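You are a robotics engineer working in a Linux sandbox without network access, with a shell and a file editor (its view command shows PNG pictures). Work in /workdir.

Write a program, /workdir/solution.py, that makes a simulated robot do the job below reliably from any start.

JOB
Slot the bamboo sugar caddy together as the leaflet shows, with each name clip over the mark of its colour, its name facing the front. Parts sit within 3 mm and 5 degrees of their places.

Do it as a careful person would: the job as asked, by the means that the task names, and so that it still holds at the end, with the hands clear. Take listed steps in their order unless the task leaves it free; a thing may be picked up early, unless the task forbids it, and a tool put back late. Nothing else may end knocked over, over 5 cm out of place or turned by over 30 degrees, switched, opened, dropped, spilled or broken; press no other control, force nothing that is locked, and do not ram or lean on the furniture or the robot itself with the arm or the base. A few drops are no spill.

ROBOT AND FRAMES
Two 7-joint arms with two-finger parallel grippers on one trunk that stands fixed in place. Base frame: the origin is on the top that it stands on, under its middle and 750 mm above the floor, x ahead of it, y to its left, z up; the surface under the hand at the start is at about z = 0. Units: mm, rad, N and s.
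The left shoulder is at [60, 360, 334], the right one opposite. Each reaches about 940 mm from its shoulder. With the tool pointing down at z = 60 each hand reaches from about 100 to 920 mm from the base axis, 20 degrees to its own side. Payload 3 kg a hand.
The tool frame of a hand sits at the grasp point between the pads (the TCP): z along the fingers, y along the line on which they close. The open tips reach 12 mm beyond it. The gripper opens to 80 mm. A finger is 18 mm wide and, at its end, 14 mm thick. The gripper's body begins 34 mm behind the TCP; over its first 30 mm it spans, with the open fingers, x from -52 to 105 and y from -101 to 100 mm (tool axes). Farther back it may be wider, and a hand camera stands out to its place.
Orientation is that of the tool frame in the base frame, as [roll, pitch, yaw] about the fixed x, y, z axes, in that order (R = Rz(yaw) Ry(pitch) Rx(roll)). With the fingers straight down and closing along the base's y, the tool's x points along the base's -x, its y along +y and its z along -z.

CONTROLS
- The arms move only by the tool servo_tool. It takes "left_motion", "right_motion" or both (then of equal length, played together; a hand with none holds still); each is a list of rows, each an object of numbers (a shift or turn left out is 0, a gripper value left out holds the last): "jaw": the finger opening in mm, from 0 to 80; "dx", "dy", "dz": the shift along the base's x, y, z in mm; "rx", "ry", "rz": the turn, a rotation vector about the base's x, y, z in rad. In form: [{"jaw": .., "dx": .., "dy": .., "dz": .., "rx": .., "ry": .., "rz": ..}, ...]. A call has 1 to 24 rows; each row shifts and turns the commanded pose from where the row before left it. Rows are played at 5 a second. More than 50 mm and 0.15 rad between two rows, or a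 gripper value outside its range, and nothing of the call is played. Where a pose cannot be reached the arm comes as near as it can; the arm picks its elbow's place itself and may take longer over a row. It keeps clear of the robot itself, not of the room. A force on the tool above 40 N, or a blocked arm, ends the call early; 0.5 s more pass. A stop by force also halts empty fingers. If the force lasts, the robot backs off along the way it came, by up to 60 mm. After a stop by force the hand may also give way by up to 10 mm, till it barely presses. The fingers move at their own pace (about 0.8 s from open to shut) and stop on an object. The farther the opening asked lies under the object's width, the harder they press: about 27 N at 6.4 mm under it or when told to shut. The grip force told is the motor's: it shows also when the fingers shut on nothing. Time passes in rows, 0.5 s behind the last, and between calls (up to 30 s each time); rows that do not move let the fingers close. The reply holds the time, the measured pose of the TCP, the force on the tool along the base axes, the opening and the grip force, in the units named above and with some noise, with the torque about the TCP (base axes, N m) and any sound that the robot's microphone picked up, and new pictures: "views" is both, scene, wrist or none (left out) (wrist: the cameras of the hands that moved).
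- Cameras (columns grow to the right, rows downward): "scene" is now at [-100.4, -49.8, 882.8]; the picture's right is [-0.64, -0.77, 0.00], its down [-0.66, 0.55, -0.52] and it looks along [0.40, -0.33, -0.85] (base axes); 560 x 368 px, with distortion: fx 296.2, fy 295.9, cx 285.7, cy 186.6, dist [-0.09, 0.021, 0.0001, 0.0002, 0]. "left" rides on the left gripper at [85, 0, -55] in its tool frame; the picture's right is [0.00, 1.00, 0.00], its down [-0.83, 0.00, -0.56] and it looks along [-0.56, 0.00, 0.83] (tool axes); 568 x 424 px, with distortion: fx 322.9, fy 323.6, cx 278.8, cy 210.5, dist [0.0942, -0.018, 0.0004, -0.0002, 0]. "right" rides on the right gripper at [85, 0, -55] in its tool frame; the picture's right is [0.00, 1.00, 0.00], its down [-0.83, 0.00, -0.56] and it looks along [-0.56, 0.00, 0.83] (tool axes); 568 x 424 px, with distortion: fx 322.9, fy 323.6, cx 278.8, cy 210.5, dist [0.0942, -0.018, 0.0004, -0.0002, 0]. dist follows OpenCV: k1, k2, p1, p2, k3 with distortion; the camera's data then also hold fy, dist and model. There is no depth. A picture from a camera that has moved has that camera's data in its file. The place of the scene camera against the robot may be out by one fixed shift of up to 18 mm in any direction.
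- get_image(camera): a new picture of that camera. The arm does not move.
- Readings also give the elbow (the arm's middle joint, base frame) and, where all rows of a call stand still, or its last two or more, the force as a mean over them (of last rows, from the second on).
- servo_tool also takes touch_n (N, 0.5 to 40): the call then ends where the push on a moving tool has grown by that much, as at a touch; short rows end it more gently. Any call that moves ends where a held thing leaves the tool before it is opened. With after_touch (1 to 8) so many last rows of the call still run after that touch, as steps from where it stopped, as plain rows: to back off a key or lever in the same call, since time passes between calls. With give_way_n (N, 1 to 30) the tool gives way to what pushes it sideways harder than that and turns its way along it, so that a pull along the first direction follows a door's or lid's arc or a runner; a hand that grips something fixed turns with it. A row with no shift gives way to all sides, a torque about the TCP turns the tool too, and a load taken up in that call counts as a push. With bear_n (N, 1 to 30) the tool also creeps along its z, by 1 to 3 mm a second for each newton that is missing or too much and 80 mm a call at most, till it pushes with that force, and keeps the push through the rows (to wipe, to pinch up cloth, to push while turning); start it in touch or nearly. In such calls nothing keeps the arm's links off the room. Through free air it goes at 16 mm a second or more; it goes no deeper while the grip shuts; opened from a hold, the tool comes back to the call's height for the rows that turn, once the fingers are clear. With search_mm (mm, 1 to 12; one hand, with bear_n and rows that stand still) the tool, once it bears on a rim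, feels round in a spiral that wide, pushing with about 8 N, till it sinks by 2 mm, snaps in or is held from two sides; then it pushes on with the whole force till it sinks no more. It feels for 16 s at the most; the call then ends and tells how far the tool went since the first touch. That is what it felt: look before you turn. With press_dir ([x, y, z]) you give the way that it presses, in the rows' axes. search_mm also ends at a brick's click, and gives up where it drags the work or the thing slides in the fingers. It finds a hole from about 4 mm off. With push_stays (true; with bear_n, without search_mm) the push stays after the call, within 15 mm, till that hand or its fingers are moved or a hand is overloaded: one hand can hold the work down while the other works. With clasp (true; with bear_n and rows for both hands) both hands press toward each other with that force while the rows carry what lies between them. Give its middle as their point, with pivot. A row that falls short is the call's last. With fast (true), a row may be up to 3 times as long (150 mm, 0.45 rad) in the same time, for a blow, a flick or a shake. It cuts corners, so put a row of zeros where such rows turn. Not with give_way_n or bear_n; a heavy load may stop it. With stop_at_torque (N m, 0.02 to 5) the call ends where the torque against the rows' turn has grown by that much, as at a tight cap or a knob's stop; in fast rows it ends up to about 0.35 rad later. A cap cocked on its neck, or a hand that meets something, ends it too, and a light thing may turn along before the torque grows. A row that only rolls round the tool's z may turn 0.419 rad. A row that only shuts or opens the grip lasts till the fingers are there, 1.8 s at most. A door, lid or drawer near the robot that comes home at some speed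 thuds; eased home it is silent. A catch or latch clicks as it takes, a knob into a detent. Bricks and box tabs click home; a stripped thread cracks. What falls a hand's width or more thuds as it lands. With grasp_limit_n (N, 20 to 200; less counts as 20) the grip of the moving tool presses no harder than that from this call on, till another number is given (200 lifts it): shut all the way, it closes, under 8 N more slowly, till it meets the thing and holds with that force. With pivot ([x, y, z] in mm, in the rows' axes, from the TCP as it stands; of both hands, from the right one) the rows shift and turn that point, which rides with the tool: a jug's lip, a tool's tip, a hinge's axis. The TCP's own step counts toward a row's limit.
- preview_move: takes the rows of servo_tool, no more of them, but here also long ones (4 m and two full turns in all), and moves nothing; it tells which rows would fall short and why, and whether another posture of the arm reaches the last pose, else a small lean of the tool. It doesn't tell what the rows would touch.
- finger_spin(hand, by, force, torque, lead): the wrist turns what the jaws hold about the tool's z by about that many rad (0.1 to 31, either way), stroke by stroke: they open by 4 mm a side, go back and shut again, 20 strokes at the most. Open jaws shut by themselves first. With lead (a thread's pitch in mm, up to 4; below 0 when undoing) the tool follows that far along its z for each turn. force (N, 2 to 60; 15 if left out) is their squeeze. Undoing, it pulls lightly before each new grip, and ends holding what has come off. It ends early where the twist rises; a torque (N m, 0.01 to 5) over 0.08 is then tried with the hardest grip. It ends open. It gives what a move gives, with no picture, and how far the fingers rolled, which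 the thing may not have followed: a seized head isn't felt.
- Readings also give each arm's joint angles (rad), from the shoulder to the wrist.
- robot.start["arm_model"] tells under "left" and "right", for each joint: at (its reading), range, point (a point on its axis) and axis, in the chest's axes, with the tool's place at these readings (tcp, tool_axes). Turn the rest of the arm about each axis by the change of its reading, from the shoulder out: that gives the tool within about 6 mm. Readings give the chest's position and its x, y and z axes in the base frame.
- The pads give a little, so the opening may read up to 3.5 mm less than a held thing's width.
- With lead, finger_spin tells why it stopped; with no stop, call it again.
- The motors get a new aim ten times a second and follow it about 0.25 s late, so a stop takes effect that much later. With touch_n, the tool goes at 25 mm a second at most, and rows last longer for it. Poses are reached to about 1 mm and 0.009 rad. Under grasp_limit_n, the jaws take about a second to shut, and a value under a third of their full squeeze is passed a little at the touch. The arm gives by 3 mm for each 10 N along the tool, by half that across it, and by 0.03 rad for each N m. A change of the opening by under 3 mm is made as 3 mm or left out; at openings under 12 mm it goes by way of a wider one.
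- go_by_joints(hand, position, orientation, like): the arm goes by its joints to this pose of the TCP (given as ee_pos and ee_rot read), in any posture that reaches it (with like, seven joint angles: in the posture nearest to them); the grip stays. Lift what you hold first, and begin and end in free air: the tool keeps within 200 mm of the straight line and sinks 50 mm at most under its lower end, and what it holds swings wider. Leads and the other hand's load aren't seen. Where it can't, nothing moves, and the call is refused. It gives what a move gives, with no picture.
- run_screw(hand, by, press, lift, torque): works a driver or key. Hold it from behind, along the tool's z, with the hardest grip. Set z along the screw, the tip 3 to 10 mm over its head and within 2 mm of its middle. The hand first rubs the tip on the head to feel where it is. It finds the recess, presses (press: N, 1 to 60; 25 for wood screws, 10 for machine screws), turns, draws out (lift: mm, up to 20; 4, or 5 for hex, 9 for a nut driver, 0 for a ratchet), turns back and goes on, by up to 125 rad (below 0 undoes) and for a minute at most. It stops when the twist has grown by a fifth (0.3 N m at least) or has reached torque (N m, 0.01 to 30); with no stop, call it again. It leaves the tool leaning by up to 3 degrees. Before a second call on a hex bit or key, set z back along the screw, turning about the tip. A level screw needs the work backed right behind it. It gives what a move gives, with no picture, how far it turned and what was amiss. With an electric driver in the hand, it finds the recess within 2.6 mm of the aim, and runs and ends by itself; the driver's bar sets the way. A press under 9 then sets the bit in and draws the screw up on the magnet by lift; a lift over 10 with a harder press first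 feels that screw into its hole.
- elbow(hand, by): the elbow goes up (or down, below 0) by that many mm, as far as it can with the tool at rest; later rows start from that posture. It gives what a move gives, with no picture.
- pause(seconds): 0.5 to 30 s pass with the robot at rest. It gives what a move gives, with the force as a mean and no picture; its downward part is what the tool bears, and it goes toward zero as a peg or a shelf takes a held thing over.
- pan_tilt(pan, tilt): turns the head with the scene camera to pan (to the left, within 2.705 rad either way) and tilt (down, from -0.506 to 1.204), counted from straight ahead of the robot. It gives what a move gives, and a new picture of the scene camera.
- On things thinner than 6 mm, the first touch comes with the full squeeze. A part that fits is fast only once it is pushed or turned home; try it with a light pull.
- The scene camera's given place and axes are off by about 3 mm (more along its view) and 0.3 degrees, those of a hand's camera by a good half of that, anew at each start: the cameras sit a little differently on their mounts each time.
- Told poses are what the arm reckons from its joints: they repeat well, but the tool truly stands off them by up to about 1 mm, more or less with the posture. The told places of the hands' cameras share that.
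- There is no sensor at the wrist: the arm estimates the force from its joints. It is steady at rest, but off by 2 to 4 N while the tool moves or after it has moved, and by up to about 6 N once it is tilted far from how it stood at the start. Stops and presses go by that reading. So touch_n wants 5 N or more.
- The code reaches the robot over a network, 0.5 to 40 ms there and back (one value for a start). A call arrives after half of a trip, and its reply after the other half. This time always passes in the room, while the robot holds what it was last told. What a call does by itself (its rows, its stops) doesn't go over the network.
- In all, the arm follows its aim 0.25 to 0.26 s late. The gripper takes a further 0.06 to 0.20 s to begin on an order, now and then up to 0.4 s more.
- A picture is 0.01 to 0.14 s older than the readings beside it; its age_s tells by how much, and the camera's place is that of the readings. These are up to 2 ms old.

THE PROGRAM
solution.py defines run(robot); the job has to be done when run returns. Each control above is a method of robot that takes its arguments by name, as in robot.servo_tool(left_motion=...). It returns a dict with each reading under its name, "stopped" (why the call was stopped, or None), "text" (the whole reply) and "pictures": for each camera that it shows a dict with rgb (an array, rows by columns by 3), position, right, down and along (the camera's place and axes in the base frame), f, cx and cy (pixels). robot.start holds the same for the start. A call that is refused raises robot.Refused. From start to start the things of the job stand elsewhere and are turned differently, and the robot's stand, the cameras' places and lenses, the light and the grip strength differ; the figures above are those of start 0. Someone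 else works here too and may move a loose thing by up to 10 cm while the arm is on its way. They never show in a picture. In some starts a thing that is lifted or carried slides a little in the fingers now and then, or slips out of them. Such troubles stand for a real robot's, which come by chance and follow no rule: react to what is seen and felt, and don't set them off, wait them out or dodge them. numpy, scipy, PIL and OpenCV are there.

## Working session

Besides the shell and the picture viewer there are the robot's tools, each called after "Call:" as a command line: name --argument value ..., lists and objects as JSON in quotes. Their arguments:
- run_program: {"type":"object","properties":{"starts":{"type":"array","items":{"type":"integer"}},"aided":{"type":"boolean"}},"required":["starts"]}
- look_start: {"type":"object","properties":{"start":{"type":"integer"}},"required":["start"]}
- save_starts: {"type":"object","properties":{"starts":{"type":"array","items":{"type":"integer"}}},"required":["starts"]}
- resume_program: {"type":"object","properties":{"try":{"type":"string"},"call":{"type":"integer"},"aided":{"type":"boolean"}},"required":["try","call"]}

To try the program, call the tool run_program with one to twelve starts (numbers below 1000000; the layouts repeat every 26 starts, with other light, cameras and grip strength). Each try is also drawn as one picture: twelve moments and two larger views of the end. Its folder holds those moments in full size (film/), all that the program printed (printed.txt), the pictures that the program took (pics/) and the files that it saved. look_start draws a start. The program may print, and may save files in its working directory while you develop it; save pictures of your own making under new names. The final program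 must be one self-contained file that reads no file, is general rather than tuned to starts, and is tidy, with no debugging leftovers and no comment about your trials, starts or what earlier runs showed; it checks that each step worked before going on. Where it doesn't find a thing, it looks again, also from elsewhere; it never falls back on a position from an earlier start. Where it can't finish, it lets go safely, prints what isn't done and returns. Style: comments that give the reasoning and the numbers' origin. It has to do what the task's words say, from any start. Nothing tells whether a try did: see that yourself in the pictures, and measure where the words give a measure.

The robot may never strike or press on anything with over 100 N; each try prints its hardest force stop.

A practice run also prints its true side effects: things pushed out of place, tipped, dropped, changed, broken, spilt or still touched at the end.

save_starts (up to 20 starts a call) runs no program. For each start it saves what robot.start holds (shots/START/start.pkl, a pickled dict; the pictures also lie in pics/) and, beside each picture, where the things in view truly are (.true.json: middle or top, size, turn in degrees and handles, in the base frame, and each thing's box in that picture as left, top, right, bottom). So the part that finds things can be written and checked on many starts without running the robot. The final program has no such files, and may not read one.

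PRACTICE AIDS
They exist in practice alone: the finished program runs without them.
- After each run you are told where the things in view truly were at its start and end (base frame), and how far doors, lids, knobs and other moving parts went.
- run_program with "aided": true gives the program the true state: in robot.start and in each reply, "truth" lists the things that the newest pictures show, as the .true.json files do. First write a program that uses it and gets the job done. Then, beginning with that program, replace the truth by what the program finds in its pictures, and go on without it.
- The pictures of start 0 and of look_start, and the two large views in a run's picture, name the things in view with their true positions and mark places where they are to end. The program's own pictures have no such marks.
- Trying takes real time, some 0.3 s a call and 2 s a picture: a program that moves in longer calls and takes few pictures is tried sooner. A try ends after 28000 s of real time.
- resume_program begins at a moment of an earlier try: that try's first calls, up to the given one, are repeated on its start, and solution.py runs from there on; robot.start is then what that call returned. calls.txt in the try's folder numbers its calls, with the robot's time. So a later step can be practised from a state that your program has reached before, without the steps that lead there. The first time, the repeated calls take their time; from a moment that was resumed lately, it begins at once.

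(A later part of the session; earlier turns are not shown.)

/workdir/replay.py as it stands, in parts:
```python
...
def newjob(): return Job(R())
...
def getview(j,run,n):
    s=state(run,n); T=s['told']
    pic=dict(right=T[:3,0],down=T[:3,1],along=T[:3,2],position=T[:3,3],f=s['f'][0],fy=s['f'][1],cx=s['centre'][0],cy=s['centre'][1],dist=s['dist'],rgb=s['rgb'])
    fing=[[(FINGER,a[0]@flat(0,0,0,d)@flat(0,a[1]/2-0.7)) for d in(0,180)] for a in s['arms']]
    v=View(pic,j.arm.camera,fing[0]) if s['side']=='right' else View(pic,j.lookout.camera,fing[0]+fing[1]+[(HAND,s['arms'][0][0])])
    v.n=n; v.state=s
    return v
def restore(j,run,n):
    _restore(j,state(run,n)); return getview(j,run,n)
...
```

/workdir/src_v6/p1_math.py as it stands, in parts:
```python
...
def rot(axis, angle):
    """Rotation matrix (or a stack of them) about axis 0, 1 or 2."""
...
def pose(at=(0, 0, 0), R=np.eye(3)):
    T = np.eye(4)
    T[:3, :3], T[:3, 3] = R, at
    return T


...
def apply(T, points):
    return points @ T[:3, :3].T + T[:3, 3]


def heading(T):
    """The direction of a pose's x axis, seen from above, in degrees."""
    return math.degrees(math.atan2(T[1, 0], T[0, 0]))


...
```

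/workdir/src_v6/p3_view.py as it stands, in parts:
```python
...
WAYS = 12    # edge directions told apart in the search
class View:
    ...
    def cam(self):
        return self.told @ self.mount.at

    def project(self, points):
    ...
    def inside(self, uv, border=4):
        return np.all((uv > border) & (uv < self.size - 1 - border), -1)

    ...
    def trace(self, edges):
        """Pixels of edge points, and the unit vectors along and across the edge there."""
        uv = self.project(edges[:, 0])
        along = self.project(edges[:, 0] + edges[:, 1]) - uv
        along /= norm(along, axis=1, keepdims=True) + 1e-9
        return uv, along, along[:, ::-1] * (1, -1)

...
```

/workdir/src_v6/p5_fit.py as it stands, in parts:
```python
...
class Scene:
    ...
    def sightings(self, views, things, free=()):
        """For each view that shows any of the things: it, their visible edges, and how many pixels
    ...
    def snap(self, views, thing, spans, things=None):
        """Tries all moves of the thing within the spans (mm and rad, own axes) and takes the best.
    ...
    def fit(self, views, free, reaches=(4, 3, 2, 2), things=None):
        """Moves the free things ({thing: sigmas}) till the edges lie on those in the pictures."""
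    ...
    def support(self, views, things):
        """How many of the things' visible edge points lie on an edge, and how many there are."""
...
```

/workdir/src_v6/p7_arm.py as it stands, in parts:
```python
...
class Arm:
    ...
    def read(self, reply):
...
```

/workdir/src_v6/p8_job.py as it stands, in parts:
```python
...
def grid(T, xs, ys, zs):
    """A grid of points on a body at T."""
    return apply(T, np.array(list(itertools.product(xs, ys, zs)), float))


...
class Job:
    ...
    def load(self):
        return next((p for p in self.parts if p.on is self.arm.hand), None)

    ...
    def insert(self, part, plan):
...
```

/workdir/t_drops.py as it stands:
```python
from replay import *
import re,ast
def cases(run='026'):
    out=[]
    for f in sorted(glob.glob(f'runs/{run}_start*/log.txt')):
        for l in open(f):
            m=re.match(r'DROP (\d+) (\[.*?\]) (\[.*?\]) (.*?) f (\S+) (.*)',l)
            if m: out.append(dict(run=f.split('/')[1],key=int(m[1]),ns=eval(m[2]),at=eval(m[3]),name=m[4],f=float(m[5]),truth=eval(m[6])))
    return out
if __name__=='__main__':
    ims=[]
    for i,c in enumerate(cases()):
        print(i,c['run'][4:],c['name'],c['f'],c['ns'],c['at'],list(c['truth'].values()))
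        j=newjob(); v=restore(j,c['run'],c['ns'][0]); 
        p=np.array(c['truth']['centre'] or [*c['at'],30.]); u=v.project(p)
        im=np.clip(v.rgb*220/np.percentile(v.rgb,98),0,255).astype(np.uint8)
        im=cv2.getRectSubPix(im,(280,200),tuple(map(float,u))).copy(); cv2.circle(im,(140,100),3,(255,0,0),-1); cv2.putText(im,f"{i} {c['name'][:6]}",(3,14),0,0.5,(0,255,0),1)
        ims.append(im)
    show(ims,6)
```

View /workdir/pics/m.png

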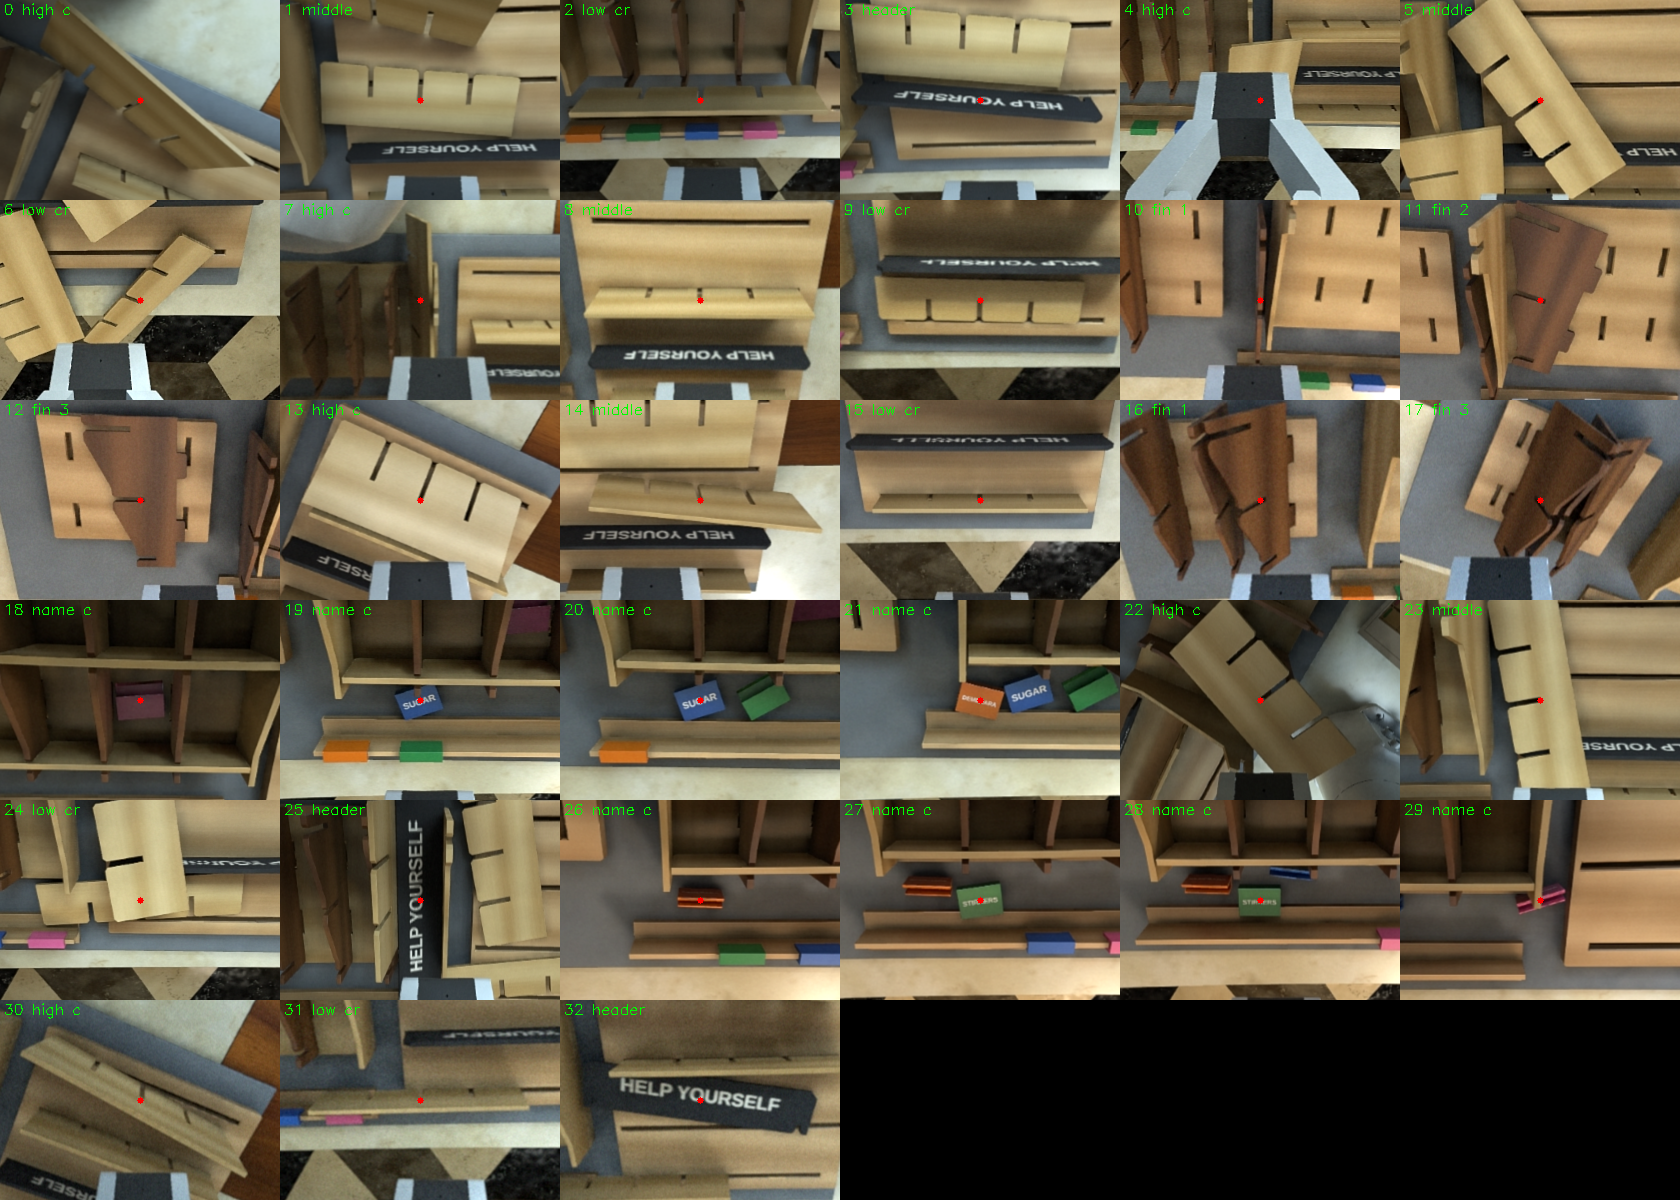

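```bash
cd /workdir && cat > t_hunt.py <<'E'
from t_drops import *

def oriented(gx, gy, half):
    maps = []
    for angle in np.arange(WAYS) * math.pi / WAYS:
        c, s = math.cos(angle), math.sin(angle)
        contrast = np.maximum(norm(gy * c - gx * s, axis=2) - 2 * norm(gx * c + gy * s, axis=2), 0)
        maps.append(contrast ** 2 / (contrast ** 2 + half ** 2))
    return maps

class Clues:
    """The edges of a picture that nothing known accounts for."""
    def __init__(self, view, known):
        self.view = view
        uv, along, _ = view.trace(known)
        maps = oriented(*[s / view.level[..., None] for s in view.slope], 0.04)
        for way, m in enumerate(maps):
            angle = way * math.pi / WAYS
            for u in uv[np.abs(along @ (math.cos(angle), math.sin(angle))) > 0.93]:
                cv2.circle(m, tuple(np.round(u).astype(int)), 3, 0, -1)
        self.maps = np.array([cv2.blur(cv2.dilate(m, np.ones((3, 3), np.uint8)), (4, 4)) for m in maps])

    def rate(self, points, ways):
        uv = self.view.project(points)
        d = self.view.project(points + ways) - uv
        way = np.round(np.arctan2(d[..., 1], d[..., 0]) / math.pi * WAYS).astype(int) % WAYS
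        u, v = np.moveaxis(np.clip(uv + 0.5, 0, self.view.size - 1).astype(int), -1, 0)
        return self.maps[way, v, u] * self.view.inside(uv)

    def strokes(self, least):
        view = self.view
        grey = np.clip(view.rgb.mean(2) / view.level * 130, 0, 255).astype(np.uint8)
        grey = (255 * np.sqrt(view.rgb.mean(2) / view.rgb.max())).astype(np.uint8)
        ends = cv2.createLineSegmentDetector().detect(grey)[0].reshape(-1, 2, 2)
        ends = ends[norm(ends[:, 0] - ends[:, 1], axis=1) > least]
        K = np.array([[view.f[0], 0, view.centre[0]], [0, view.f[1], view.centre[1]], [0, 0, 1]])
        rays = np.insert(cv2.undistortPoints(ends.reshape(-1, 1, 2), K, view.dist).reshape(-1, 2, 2), 2, 1, axis=2)
        return rays @ view.cam[:3, :3].T

def lines(clues, middle, spread, least, longest, number):
    found = []
    heights = np.array([(a, b) for a in range(0, 181, 4) for b in range(0, 181, 4) if abs(a - b) < 100], float)
    t = np.linspace(0.05, 0.95, 10)[:, None]
    for clue in clues:
        eye = clue.view.cam[:3, 3]
        for rays in clue.strokes(least):
            ends = eye + rays * ((heights - eye[2]) / np.minimum(rays[:, 2], -1e-3))[..., None]
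            length = norm(ends[:, 1] - ends[:, 0], axis=1)
            ok = (norm(ends.mean(1)[:, :2] - middle, axis=1) < spread) & (length < longest) & (np.abs(ends[:, 1, 2] - ends[:, 0, 2]) < 0.6 * length)
            if not ok.any(): continue
            ends, length = ends[ok], length[ok]
            way = (ends[:, 1] - ends[:, 0]) / length[:, None]
            pts = ends[:, :1] + t * (ends[:, 1:] - ends[:, :1])
            own = clue.rate(pts[:1], way[:1, None]).mean()
            if own < 0.3: continue
            s = sum(c.rate(pts, way[:, None]).mean(1) for c in clues if c is not clue) + own
            i = s.argmax()
            found.append((s[i] ** 2 * length[i], ends[i].mean(0), way[i], length[i]))
    best = []
    for f in sorted(found, key=lambda f: -f[0]):
        if len(best) < number and all(abs(f[2] @ b[2]) < 0.99 or norm(np.cross(f[1] - b[1], b[2])) > 7 or norm(f[1] - b[1]) > longest / 2 for b in best):
            best.append(f)
    return best

def hunt(scene, views, part, middle, verbose=False):
    others = [t for t in scene.things if t is not part]
    scene.things = others
    clues = [Clues(v, e) for v, e, _ in scene.sightings(views, others)]
    scene.things = others + [part]
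    lo, hi = part.bounds; L = hi[0] - lo[0]
    t0 = time.time()
    ls = lines(clues, middle, 130 + L / 2, min(25, L / 2), L + 10, 16)
    t1 = time.time()
    E = part.shape.edges
    E = E[np.random.default_rng(0).permutation(len(E))[:100]]
    options = []
    for _, mid, way, length in ls:
        side = np.cross((0, 0, 1), way); side /= norm(side)
        F = np.stack([way, side, np.cross(way, side)], 1)
        Rs = np.concatenate([F @ rot(2, flip) @ rot(0, np.radians(np.arange(0, 360, 6))) for flip in (0, math.pi)])
        slack = max(L - length, 0) / 2 + 4
        anchors = grid(np.eye(4), np.arange(-slack, slack + 1, 5), ANCH(part), (BOT(part), hi[2]))
        pts = np.einsum("rij,apj->rapi", Rs, E[:, 0] - anchors[:, None]) + mid
        turned = np.einsum("rij,pkj->krpi", Rs, E[:, 1:])
        ok = pts[..., 2].min(2) > -5
        r, a = np.nonzero(ok)
        if not len(r): continue
        score = 0
        for c in clues:
            to_eye = c.view.cam[:3, 3] - mid
            facing = np.maximum(turned[1] @ to_eye, turned[2] @ to_eye) > 0
            score = score + ((c.rate(pts[r, a], turned[0][r]) - 0.1) * facing[r]).sum(1)
        i = score.argmax()
        options.append((score[i], pose(mid - Rs[r[i]] @ anchors[a[i]], Rs[r[i]])))
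    t2 = time.time()
    options.sort(key=lambda o: -o[0])
    centre = pose((lo + hi) / 2); res = []
    for s, T in options[:4]:
        for axis, angle in ((0, 0), (0, math.pi), (1, math.pi), (2, math.pi)):
            part.at = T @ centre @ pose(R=rot(axis, angle)) @ inv(centre)
            scene.fit(views, {part: LOOSE}, (7, 5))
            scene.snap(views, part, (3, 4, 4, 0, 0, 0))
            scene.fit(views, {part: LOOSE})
            h, n = scene.support(views, [part])
            res.append((h - 0.2 * n, h / (n + 1), part.at, s))
    res.sort(key=lambda r: -r[0])
    part.at = res[0][2]
    if verbose: print('   ', [round(o[0]) for o in options[:6]], [(round(r[0]), round(r[1], 2)) for r in res[:5]], f'{t1-t0:.0f} {t2-t1:.0f} {time.time()-t2:.0f}s')
    return res[0][1]
LOOSE = (8, 8, 8, 0.1, 0.1, 0.1)
ANCH = lambda p: [0] if p.bounds[1, 1] < 3 else [-5.75, 5.75]
BOT = lambda p: 0 if p.name.startswith('fin') else p.bounds[0, 2]

if __name__ == '__main__':
    cs = cases(); sel = [int(a) for a in sys.argv[1:]] or range(len(cs)); ims = []
    known = pickle.load(open('/tmp/known.pkl', 'rb')) if os.path.exists('/tmp/known.pkl') else {}
    for i in sel:
        c = cs[i]; j = newjob(); restore(j, c['run'], c['ns'][0]); views = [getview(j, c['run'], n) for n in c['ns']]
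        al = [j.base, j.wall_holder, j.fin_holder, j.rail, j.arm.hand] + j.parts
        for k in range(i):
            if cs[k]['run'] == c['run'] and k in known:
                t = al[cs[k]['key']]; t.on = None; t.at = known[k]; j.scene.things.append(t)
        part = al[c['key']]; part.on = None
        share = hunt(j.scene, views, part, np.array(c['at']), True)
        ctr = apply(part.T, part.bounds.mean(0)); err = ctr - c['truth']['centre']; tilt = math.degrees(math.acos(part.T[2, 2]))
        print(i, c['name'], f'share {share:.2f} err', err.round(1), f"tilt {tilt:.0f}/{c['truth']['tilt']} yaw {heading(part.T):.0f}/{c['truth']['yaw']}", 'OK' if norm(err) < 4 and abs(tilt - c['truth']['tilt']) < 6 else 'BAD', flush=True)
        if norm(err) < 6: known[i] = part.at
    pickle.dump(known, open('/tmp/known.pkl', 'wb'))
E
timeout 570 python3 t_hunt.py 0 1 2 3 4 5 7 9 10 11 12 13 16 19 26
```

```text
    [179, 156, 152, 98, 94, 92] [(567, np.float64(0.71)), (567, np.float64(0.71)), (567, np.float64(0.71)), (567, np.float64(0.71)), (567, np.float64(0.71))] 4 16 6s
0 high cross wall share 0.71 err [ 0.8 -0.7 -0.3] tilt 34/34 yaw 75/75.0 OK
    [195, 169, 138, 112, 100, 95] [(597, np.float64(0.78)), (597, np.float64(0.78)), (597, np.float64(0.78)), (597, np.float64(0.78)), (595, np.float64(0.78))] 4 12 6s
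1 middle cross wall share 0.78 err [ 0.3 -0.6 -0.4] tilt 90/90 yaw -95/85.0 OK
    [174, 161, 155, 152, 131, 126] [(396, np.float64(0.77)), (396, np.float64(0.77)), (309, np.float64(0.64)), (309, np.float64(0.64)), (181, np.float64(0.42))] 3 7 4s
2 low cross wall share 0.77 err [-0.1  0.3 -0. ] tilt 0/0 yaw 91/91.0 OK
    [189, 185, 184, 177, 165, 164] [(396, np.float64(0.69)), (396, np.float64(0.68)), (396, np.float64(0.68)), (396, np.float64(0.68)), (353, np.float64(0.63))] 3 14 3s
3 header sign share 0.69 err [ 0.6  0.  -0.6] tilt 0/0 yaw 85/85.0 OK
    [167, 101, 95, 94, 84, 74] [(539, np.float64(0.8)), (539, np.float64(0.8)), (279, np.float64(0.52)), (279, np.float64(0.52)), (105, np.float64(0.34))] 3 6 3s
4 high cross wall share 0.80 err [ 0.9 -1.1 -0.4] tilt 103/103 yaw -4/-4.0 OK
    [229, 101, 97, 95, 94, 93] [(565, np.float64(0.8)), (565, np.float64(0.8)), (302, np.float64(0.51)), (302, np.float64(0.51)), (104, np.float64(0.35))] 4 17 6s
5 middle cross wall share 0.80 err [ 1.  -0.5 -0.3] tilt 98/97 yaw -144/36.0 OK
    [142, 131, 127, 96, 95, 95] [(399, np.float64(0.66)), (399, np.float64(0.66)), (399, np.float64(0.66)), (399, np.float64(0.66)), (264, np.float64(0.5))] 5 16 7s
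7 high cross wall share 0.66 err [ 0.4  0.2 -0.4] tilt 19/19 yaw -179/1.0 OK
    [242, 231, 193, 186, 180, 180] [(461, np.float64(0.9)), (461, np.float64(0.9)), (461, np.float64(0.9)), (461, np.float64(0.9)), (336, np.float64(0.71))] 6 7 5s
9 low cross wall share 0.90 err [ 0.9 -0.2 -1.3] tilt 90/90 yaw 89/89.0 OK
    [111, 101, 93, 89, 84, 81] [(113, np.float64(0.34)), (92, np.float64(0.33)), (67, np.float64(0.3)), (64, np.float64(0.29)), (55, np.float64(0.27))] 3 7 5s
10 fin 1 share 0.34 err [ -4.4  -2.  -15.9] tilt 161/0 yaw -2/179.0 BAD
    [101, 98, 90, 86, 84, 84] [(73, np.float64(0.31)), (72, np.float64(0.31)), (70, np.float64(0.32)), (62, np.float64(0.3)), (61, np.float64(0.29))] 4 17 5s
11 fin 2 share 0.31 err [ 27.4 -57.2  30.2] tilt 155/90 yaw -2/160.0 BAD
    [106, 103, 95, 94, 80, 76] [(63, np.float64(0.35)), (61, np.float64(0.29)), (61, np.float64(0.29)), (57, np.float64(0.31)), (51, np.float64(0.28))] 4 11 6s
12 fin 3 share 0.35 err [ 12.7 147.9  13.9] tilt 157/90 yaw -6/178.0 BAD
    [176, 146, 136, 121, 113, 107] [(453, np.float64(0.59)), (452, np.float64(0.59)), (331, np.float64(0.47)), (331, np.float64(0.47)), (330, np.float64(0.51))] 5 11 9s
13 high cross wall share 0.59 err [ 3.3 -0.1 -3.4] tilt 74/59 yaw 90/90.0 BAD
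    [105, 103, 100, 96, 90, 86] [(81, np.float64(0.35)), (64, np.float64(0.31)), (60, np.float64(0.32)), (57, np.float64(0.28)), (56, np.float64(0.29))] 6 8 7s
16 fin 1 share 0.35 err [-176.1  -21.8   -7.2] tilt 150/39 yaw -84/-179.0 BAD
    [189, 176, 167, 116, 106, 103] [(152, np.float64(0.7)), (152, np.float64(0.7)), (151, np.float64(0.7)), (147, np.float64(0.71)), (147, np.float64(0.71))] 3 6 4s
19 name clip share 0.70 err [ 0.1 -0.9  0.2] tilt 92/90 yaw -72/109.0 OK
    [193, 187, 184, 173, 167, 164] [(99, np.float64(0.54)), (98, np.float64(0.54)), (95, np.float64(0.52)), (93, np.float64(0.49)), (93, np.float64(0.51))] 3 5 5s
26 name clip share 0.54 err [-0.3  0.8 -9.8] tilt 8/180 yaw -92/88.0 BAD
```

```bash
cd /workdir && python3 - <<'E'
s=open('t_hunt.py').read()
a=s.index('def lines('); b=s.index("LOOSE = ")
new='''def frames(ways):
    """Rotations whose x axes are the given unit vectors."""
    side = np.cross(ways, (0.48, 0.6, 0.64))
    side /= norm(side, axis=-1, keepdims=True)
    return np.stack([ways, side, np.cross(ways, side)], -1)

def lines(clues, middle, spread, longest, number):
    found = []
    heights = np.array(list(itertools.product(range(0, 181, 4), repeat=2)))
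    for clue in clues:
        eye = clue.view.cam[:3, 3]
        for rays in clue.strokes(20):
            ends = eye + rays * ((heights - eye[2]) / np.minimum(rays[:, 2], -1e-3))[..., None]
            length = norm(ends[:, 1] - ends[:, 0], axis=1)
            ok = (norm(ends.mean(1)[:, :2] - middle, axis=1) < spread) & (length < longest + 8)
            if ok.any():
                ends, length = ends[ok], length[ok]
                way = (ends[:, 1] - ends[:, 0]) / length[:, None]
                pts = np.linspace(ends[:, 0], ends[:, 1], 12, axis=1)
                rates = [c.rate(pts, way[:, None]).mean(1) for c in clues]
                s = sum(rates); i = s.argmax()
                if rates[clues.index(clue)][i] > 0.3:
                    found.append((s[i] ** 2 * length[i] ** POW, ends[i].mean(0), way[i], length[i]))
    best = []
    for f in sorted(found, key=lambda f: -f[0]):
        if len(best) < number and all(abs(f[2] @ b[2]) < 0.99 or norm(np.cross(f[1] - b[1], b[2])) > 7 or norm(f[1] - b[1]) > longest / 2 for b in best):
            best.append(f)
    return best

def rated(clues, edges, R, at):
    pts, way, a, b = np.einsum("nij,pkj->knpi", R, edges, optimize=True)
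    pts = pts + at[:, None]
    score = -1e3 * (pts[..., 2].min(1) < FLOORZ)
    for c in clues:
        to_eye = c.view.cam[:3, 3] - at[0]
        score += ((c.rate(pts, way) - 0.1) * (np.maximum(a @ to_eye, b @ to_eye) > 0)).sum(1)
    return score

def hunt(scene, views, part, middle, verbose=False):
    others = [t for t in scene.things if t is not part]
    scene.things = others
    clues = [Clues(v, e) for v, e, _ in scene.sightings(views, others)]
    scene.things = others + [part]
    lo, hi = part.bounds; L = hi[0] - lo[0]
    E = part.shape.edges
    # how far each edge point's own edge runs on, the shorter way
    rel = E[None, :, 0] - E[:, None, 0]
    along = np.einsum("ijk,ik->ij", rel, E[:, 1])
    steps = np.arange(4, 140, 4)
    online = (norm(rel, axis=2) ** 2 - along ** 2 < 0.1) & (np.abs(E[:, 1] @ E[:, 1].T) > 0.99)
    run = np.min([np.cumprod([(online & (np.abs(along - sg * k) < 2.6)).any(1) for k in steps], 0).sum(0) * 4 for sg in (1, -1)], 0) + 3
    t0 = time.time()
    ls = lines(clues, middle, 130 + L / 2, 2 * run.max() + 4, 16)
    t1 = time.time()
    shuffled = E[np.random.default_rng(0).permutation(len(E))]
    options = []
    for _, mid, way, length in ls:
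        anchors = E[run >= min(length / 2 - 4, run.max())]
        turns = np.concatenate([frames(s * way) @ rot(0, np.radians(np.arange(0, 360, 6))) for s in (1, -1)])
        R = (turns[:, None] @ frames(anchors[:, 1]).swapaxes(1, 2))
        at = (mid - (R @ anchors[:, 0, :, None])[..., 0]).reshape(-1, 3); R = R.reshape(-1, 3, 3)
        for count, keep in ((16, 1000), (150, 1)):
            score = rated(clues, shuffled[:count], R, at)
            top = np.argsort(-score)[:keep]; R, at = R[top], at[top]
        options.append((score.max(), pose(at[0], R[0])))
    t2 = time.time()
    options.sort(key=lambda o: -o[0])
    centre = pose((lo + hi) / 2); res = []
    for s, T in options[:4]:
        for axis, angle in ((0, 0), (0, math.pi), (1, math.pi), (2, math.pi)):
            part.at = T @ centre @ pose(R=rot(axis, angle)) @ inv(centre)
            scene.fit(views, {part: LOOSE}, (7, 5))
            scene.snap(views, part, (3, 4, 4, 0, 0, 0))
            scene.fit(views, {part: LOOSE})
            h, n = scene.support(views, [part])
            res.append((h - 0.2 * n, h / (n + 1), part.at, s))
    res.sort(key=lambda r: -r[0])
    part.at = res[0][2]
    if verbose: print('   ', [round(o[0]) for o in options[:6]], [(round(r[0]), round(float(r[1]), 2)) for r in res[:5]], f'{t1-t0:.0f} {t2-t1:.0f} {time.time()-t2:.0f}s')
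    return res[0][1]
POW = 0.5; FLOORZ = -5
'''
open('t_hunt.py','w').write(s[:a]+new+s[b:])
E
(timeout 570 python3 t_hunt.py 0 1 2 3 4 5 6 7 9 10 11 12 13 14 16 17 > /tmp/a.txt 2>&1 &  timeout 570 python3 t_hunt.py 18 19 20 21 22 23 24 25 26 27 28 29 30 31 32 > /tmp/b.txt 2>&1; wait); cat /tmp/a.txt /tmp/b.txt
```

```text
    [267, 217, 148, 138, 134, 130] [(567, 0.71), (567, 0.71), (567, 0.71), (567, 0.71), (271, 0.46)] 14 13 8s
0 high cross wall share 0.71 err [ 0.8 -0.7 -0.3] tilt 34/34 yaw -105/75.0 OK
    [314, 275, 217, 192, 158, 151] [(597, 0.78), (597, 0.78), (597, 0.78), (597, 0.78), (597, 0.78)] 18 13 6s
1 middle cross wall share 0.78 err [ 0.3 -0.6 -0.4] tilt 90/90 yaw -95/85.0 OK
    [232, 230, 219, 206, 203, 194] [(396, 0.77), (396, 0.77), (396, 0.77), (396, 0.77), (309, 0.64)] 20 11 6s
2 low cross wall share 0.77 err [-0.1  0.3 -0. ] tilt 0/0 yaw 91/91.0 OK
    [301, 281, 276, 265, 244, 239] [(396, 0.69), (396, 0.68), (353, 0.63), (353, 0.63), (294, 0.75)] 15 17 5s
3 header sign share 0.69 err [ 0.6  0.  -0.6] tilt 0/0 yaw -95/85.0 OK
    [249, 243, 233, 214, 157, 146] [(539, 0.8), (539, 0.8), (539, 0.8), (539, 0.8), (539, 0.8)] 13 14 7s
4 high cross wall share 0.80 err [ 0.9 -1.1 -0.4] tilt 103/103 yaw 176/-4.0 OK
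    [350, 343, 311, 169, 161, 151] [(565, 0.8), (565, 0.8), (565, 0.8), (565, 0.8), (565, 0.8)] 19 13 5s
5 middle cross wall share 0.80 err [ 1.  -0.5 -0.3] tilt 98/97 yaw -144/36.0 OK
    [187, 179, 176, 165, 149, 148] [(160, 0.43), (160, 0.43), (153, 0.37), (152, 0.42), (152, 0.42)] 17 10 4s
6 low cross wall share 0.43 err [ -23.4 -124.7   16.4] tilt 74/98 yaw 13/149.0 BAD
    [193, 191, 182, 176, 144, 141] [(399, 0.66), (399, 0.66), (399, 0.66), (399, 0.66), (264, 0.5)] 12 15 7s
7 high cross wall share 0.66 err [ 0.4  0.2 -0.4] tilt 19/19 yaw 1/1.0 OK
    [343, 297, 275, 263, 262, 257] [(461, 0.9), (461, 0.9), (461, 0.9), (461, 0.9), (336, 0.71)] 15 7 5s
9 low cross wall share 0.90 err [ 0.9 -0.2 -1.3] tilt 90/90 yaw 89/89.0 OK
    [184, 143, 133, 116, 116, 101] [(363, 0.71), (93, 0.34), (91, 0.33), (68, 0.31), (54, 0.28)] 10 14 4s
10 fin 1 share 0.71 err [-0.4 -0.8 -0.3] tilt 0/0 yaw -1/179.0 OK
    [250, 238, 220, 203, 192, 177] [(302, 0.59), (302, 0.59), (302, 0.59), (302, 0.59), (179, 0.45)] 8 8 4s
11 fin 2 share 0.59 err [-0.6  0.1 -0.6] tilt 88/90 yaw -20/160.0 OK
    [244, 229, 225, 196, 189, 132] [(494, 0.68), (491, 0.68), (491, 0.68), (489, 0.68), (176, 0.38)] 8 11 4s
12 fin 3 share 0.68 err [-0.9 -1.5 -0.7] tilt 91/90 yaw -2/178.0 OK
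    [252, 250, 246, 235, 219, 210] [(509, 0.77), (498, 0.75), (498, 0.75), (498, 0.75), (498, 0.75)] 12 11 4s
13 high cross wall share 0.77 err [ 1.8 -0.  -0.1] tilt 61/59 yaw -90/90.0 OK
    [256, 179, 164, 161, 160, 160] [(404, 0.85), (404, 0.85), (257, 0.72), (257, 0.72), (246, 0.49)] 12 7 3s
14 middle cross wall share 0.85 err [-86.3 -57.1 -32.5] tilt 84/0 yaw -90/84.0 BAD
    [273, 224, 221, 199, 171, 139] [(425, 0.7), (425, 0.7), (425, 0.7), (425, 0.7), (171, 0.38)] 9 10 4s
16 fin 1 share 0.70 err [ 0.6 -0.3  0.3] tilt 39/39 yaw 1/-179.0 OK
    [242, 155, 151, 134, 132, 126] [(428, 0.7), (184, 0.43), (52, 0.26), (51, 0.26), (35, 0.25)] 8 4 3s
17 fin 3 share 0.70 err [ 0.8 -0.2  0.3] tilt 22/22 yaw 4/-176.0 OK
    [188, 154, 152, 152, 146, 146] [(48, 0.36), (39, 0.35), (37, 0.36), (34, 0.33), (32, 0.3)] 5 7 3s
18 name clip share 0.36 err [ 60.8 137.4  85.9] tilt 84/90 yaw -13/94.0 BAD
    [247, 246, 237, 236, 173, 151] [(152, 0.7), (152, 0.7), (152, 0.7), (152, 0.7), (147, 0.71)] 6 10 3s
19 name clip share 0.70 err [ 0.1 -0.9  0.1] tilt 92/90 yaw -72/109.0 OK
    [254, 251, 241, 241, 202, 200] [(108, 0.6), (108, 0.6), (104, 0.59), (104, 0.59), (99, 0.56)] 4 6 2s
20 name clip share 0.60 err [-3.7 57.1  0.9] tilt 99/90 yaw 122/107.0 BAD
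    [272, 271, 246, 244, 239, 172] [(136, 0.71), (128, 0.72), (120, 0.69), (120, 0.69), (117, 0.66)] 5 8 3s
21 name clip share 0.71 err [-0.5 -0.9  0.6] tilt 95/90 yaw 75/75.0 OK
    [243, 223, 219, 200, 177, 175] [(486, 0.82), (486, 0.82), (486, 0.82), (486, 0.82), (486, 0.82)] 7 8 5s
22 high cross wall share 0.82 err [-0.7 -0.3  0.3] tilt 96/96 yaw -22/-22.0 OK
    [290, 202, 175, 173, 164, 161] [(556, 0.79), (556, 0.79), (257, 0.47), (257, 0.47), (150, 0.47)] 17 9 4s
23 middle cross wall share 0.79 err [-0.4 -0.  -0.1] tilt 90/90 yaw 11/11.0 OK
    [248, 248, 226, 225, 220, 219] [(195, 0.48), (194, 0.48), (187, 0.47), (187, 0.47), (183, 0.46)] 18 11 5s
24 low cross wall share 0.48 err [77.3 65.5  5.9] tilt 9/90 yaw -90/94.0 BAD
    [208, 198, 192, 188, 168, 151] [(100, 0.38), (99, 0.38), (95, 0.69), (95, 0.69), (91, 0.36)] 19 9 5s
25 header sign share 0.38 err [106.4 156.5  -5.2] tilt 101/71 yaw -84/0.0 BAD
    [277, 265, 264, 263, 244, 242] [(99, 0.55), (95, 0.53), (95, 0.5), (95, 0.52), (94, 0.5)] 5 9 3s
26 name clip share 0.55 err [ 0.5 -0.3  8.3] tilt 174/180 yaw 89/88.0 BAD
    [298, 293, 283, 271, 267, 264] [(153, 0.78), (133, 0.76), (130, 0.62), (111, 0.67), (109, 0.69)] 5 7 3s
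27 name clip share 0.78 err [-0.5  0.4 -0.4] tilt 89/90 yaw 98/98.0 OK
    [293, 286, 285, 279, 274, 272] [(117, 0.62), (116, 0.63), (109, 0.62), (105, 0.55), (100, 0.59)] 5 7 3s
28 name clip share 0.62 err [-18.5 -46.7   9.4] tilt 178/90 yaw 89/89.0 BAD
    [241, 234, 229, 225, 223, 211] [(128, 0.63), (128, 0.63), (127, 0.63), (120, 0.61), (119, 0.61)] 5 7 3s
29 name clip share 0.63 err [-0.5 -0.  -0.8] tilt 1/180 yaw 107/107.0 BAD
    [284, 216, 215, 203, 201, 197] [(407, 0.66), (407, 0.66), (248, 0.48), (248, 0.48), (141, 0.39)] 10 12 5s
30 high cross wall share 0.66 err [-1.1  0.6 -0. ] tilt 0/0 yaw 85/85.0 OK
    [276, 270, 236, 227, 222, 221] [(387, 0.77), (387, 0.77), (387, 0.77), (387, 0.77), (336, 0.68)] 15 8 5s
31 low cross wall share 0.77 err [-0.   0.7  0.1] tilt 1/0 yaw 92/92.0 OK
    [281, 253, 252, 242, 235, 234] [(285, 0.68), (285, 0.68), (223, 0.59), (223, 0.59), (166, 0.75)] 14 13 4s
32 header sign share 0.68 err [-0.3  1.1 -1.4] tilt 89/90 yaw 82/82.0 OK
```

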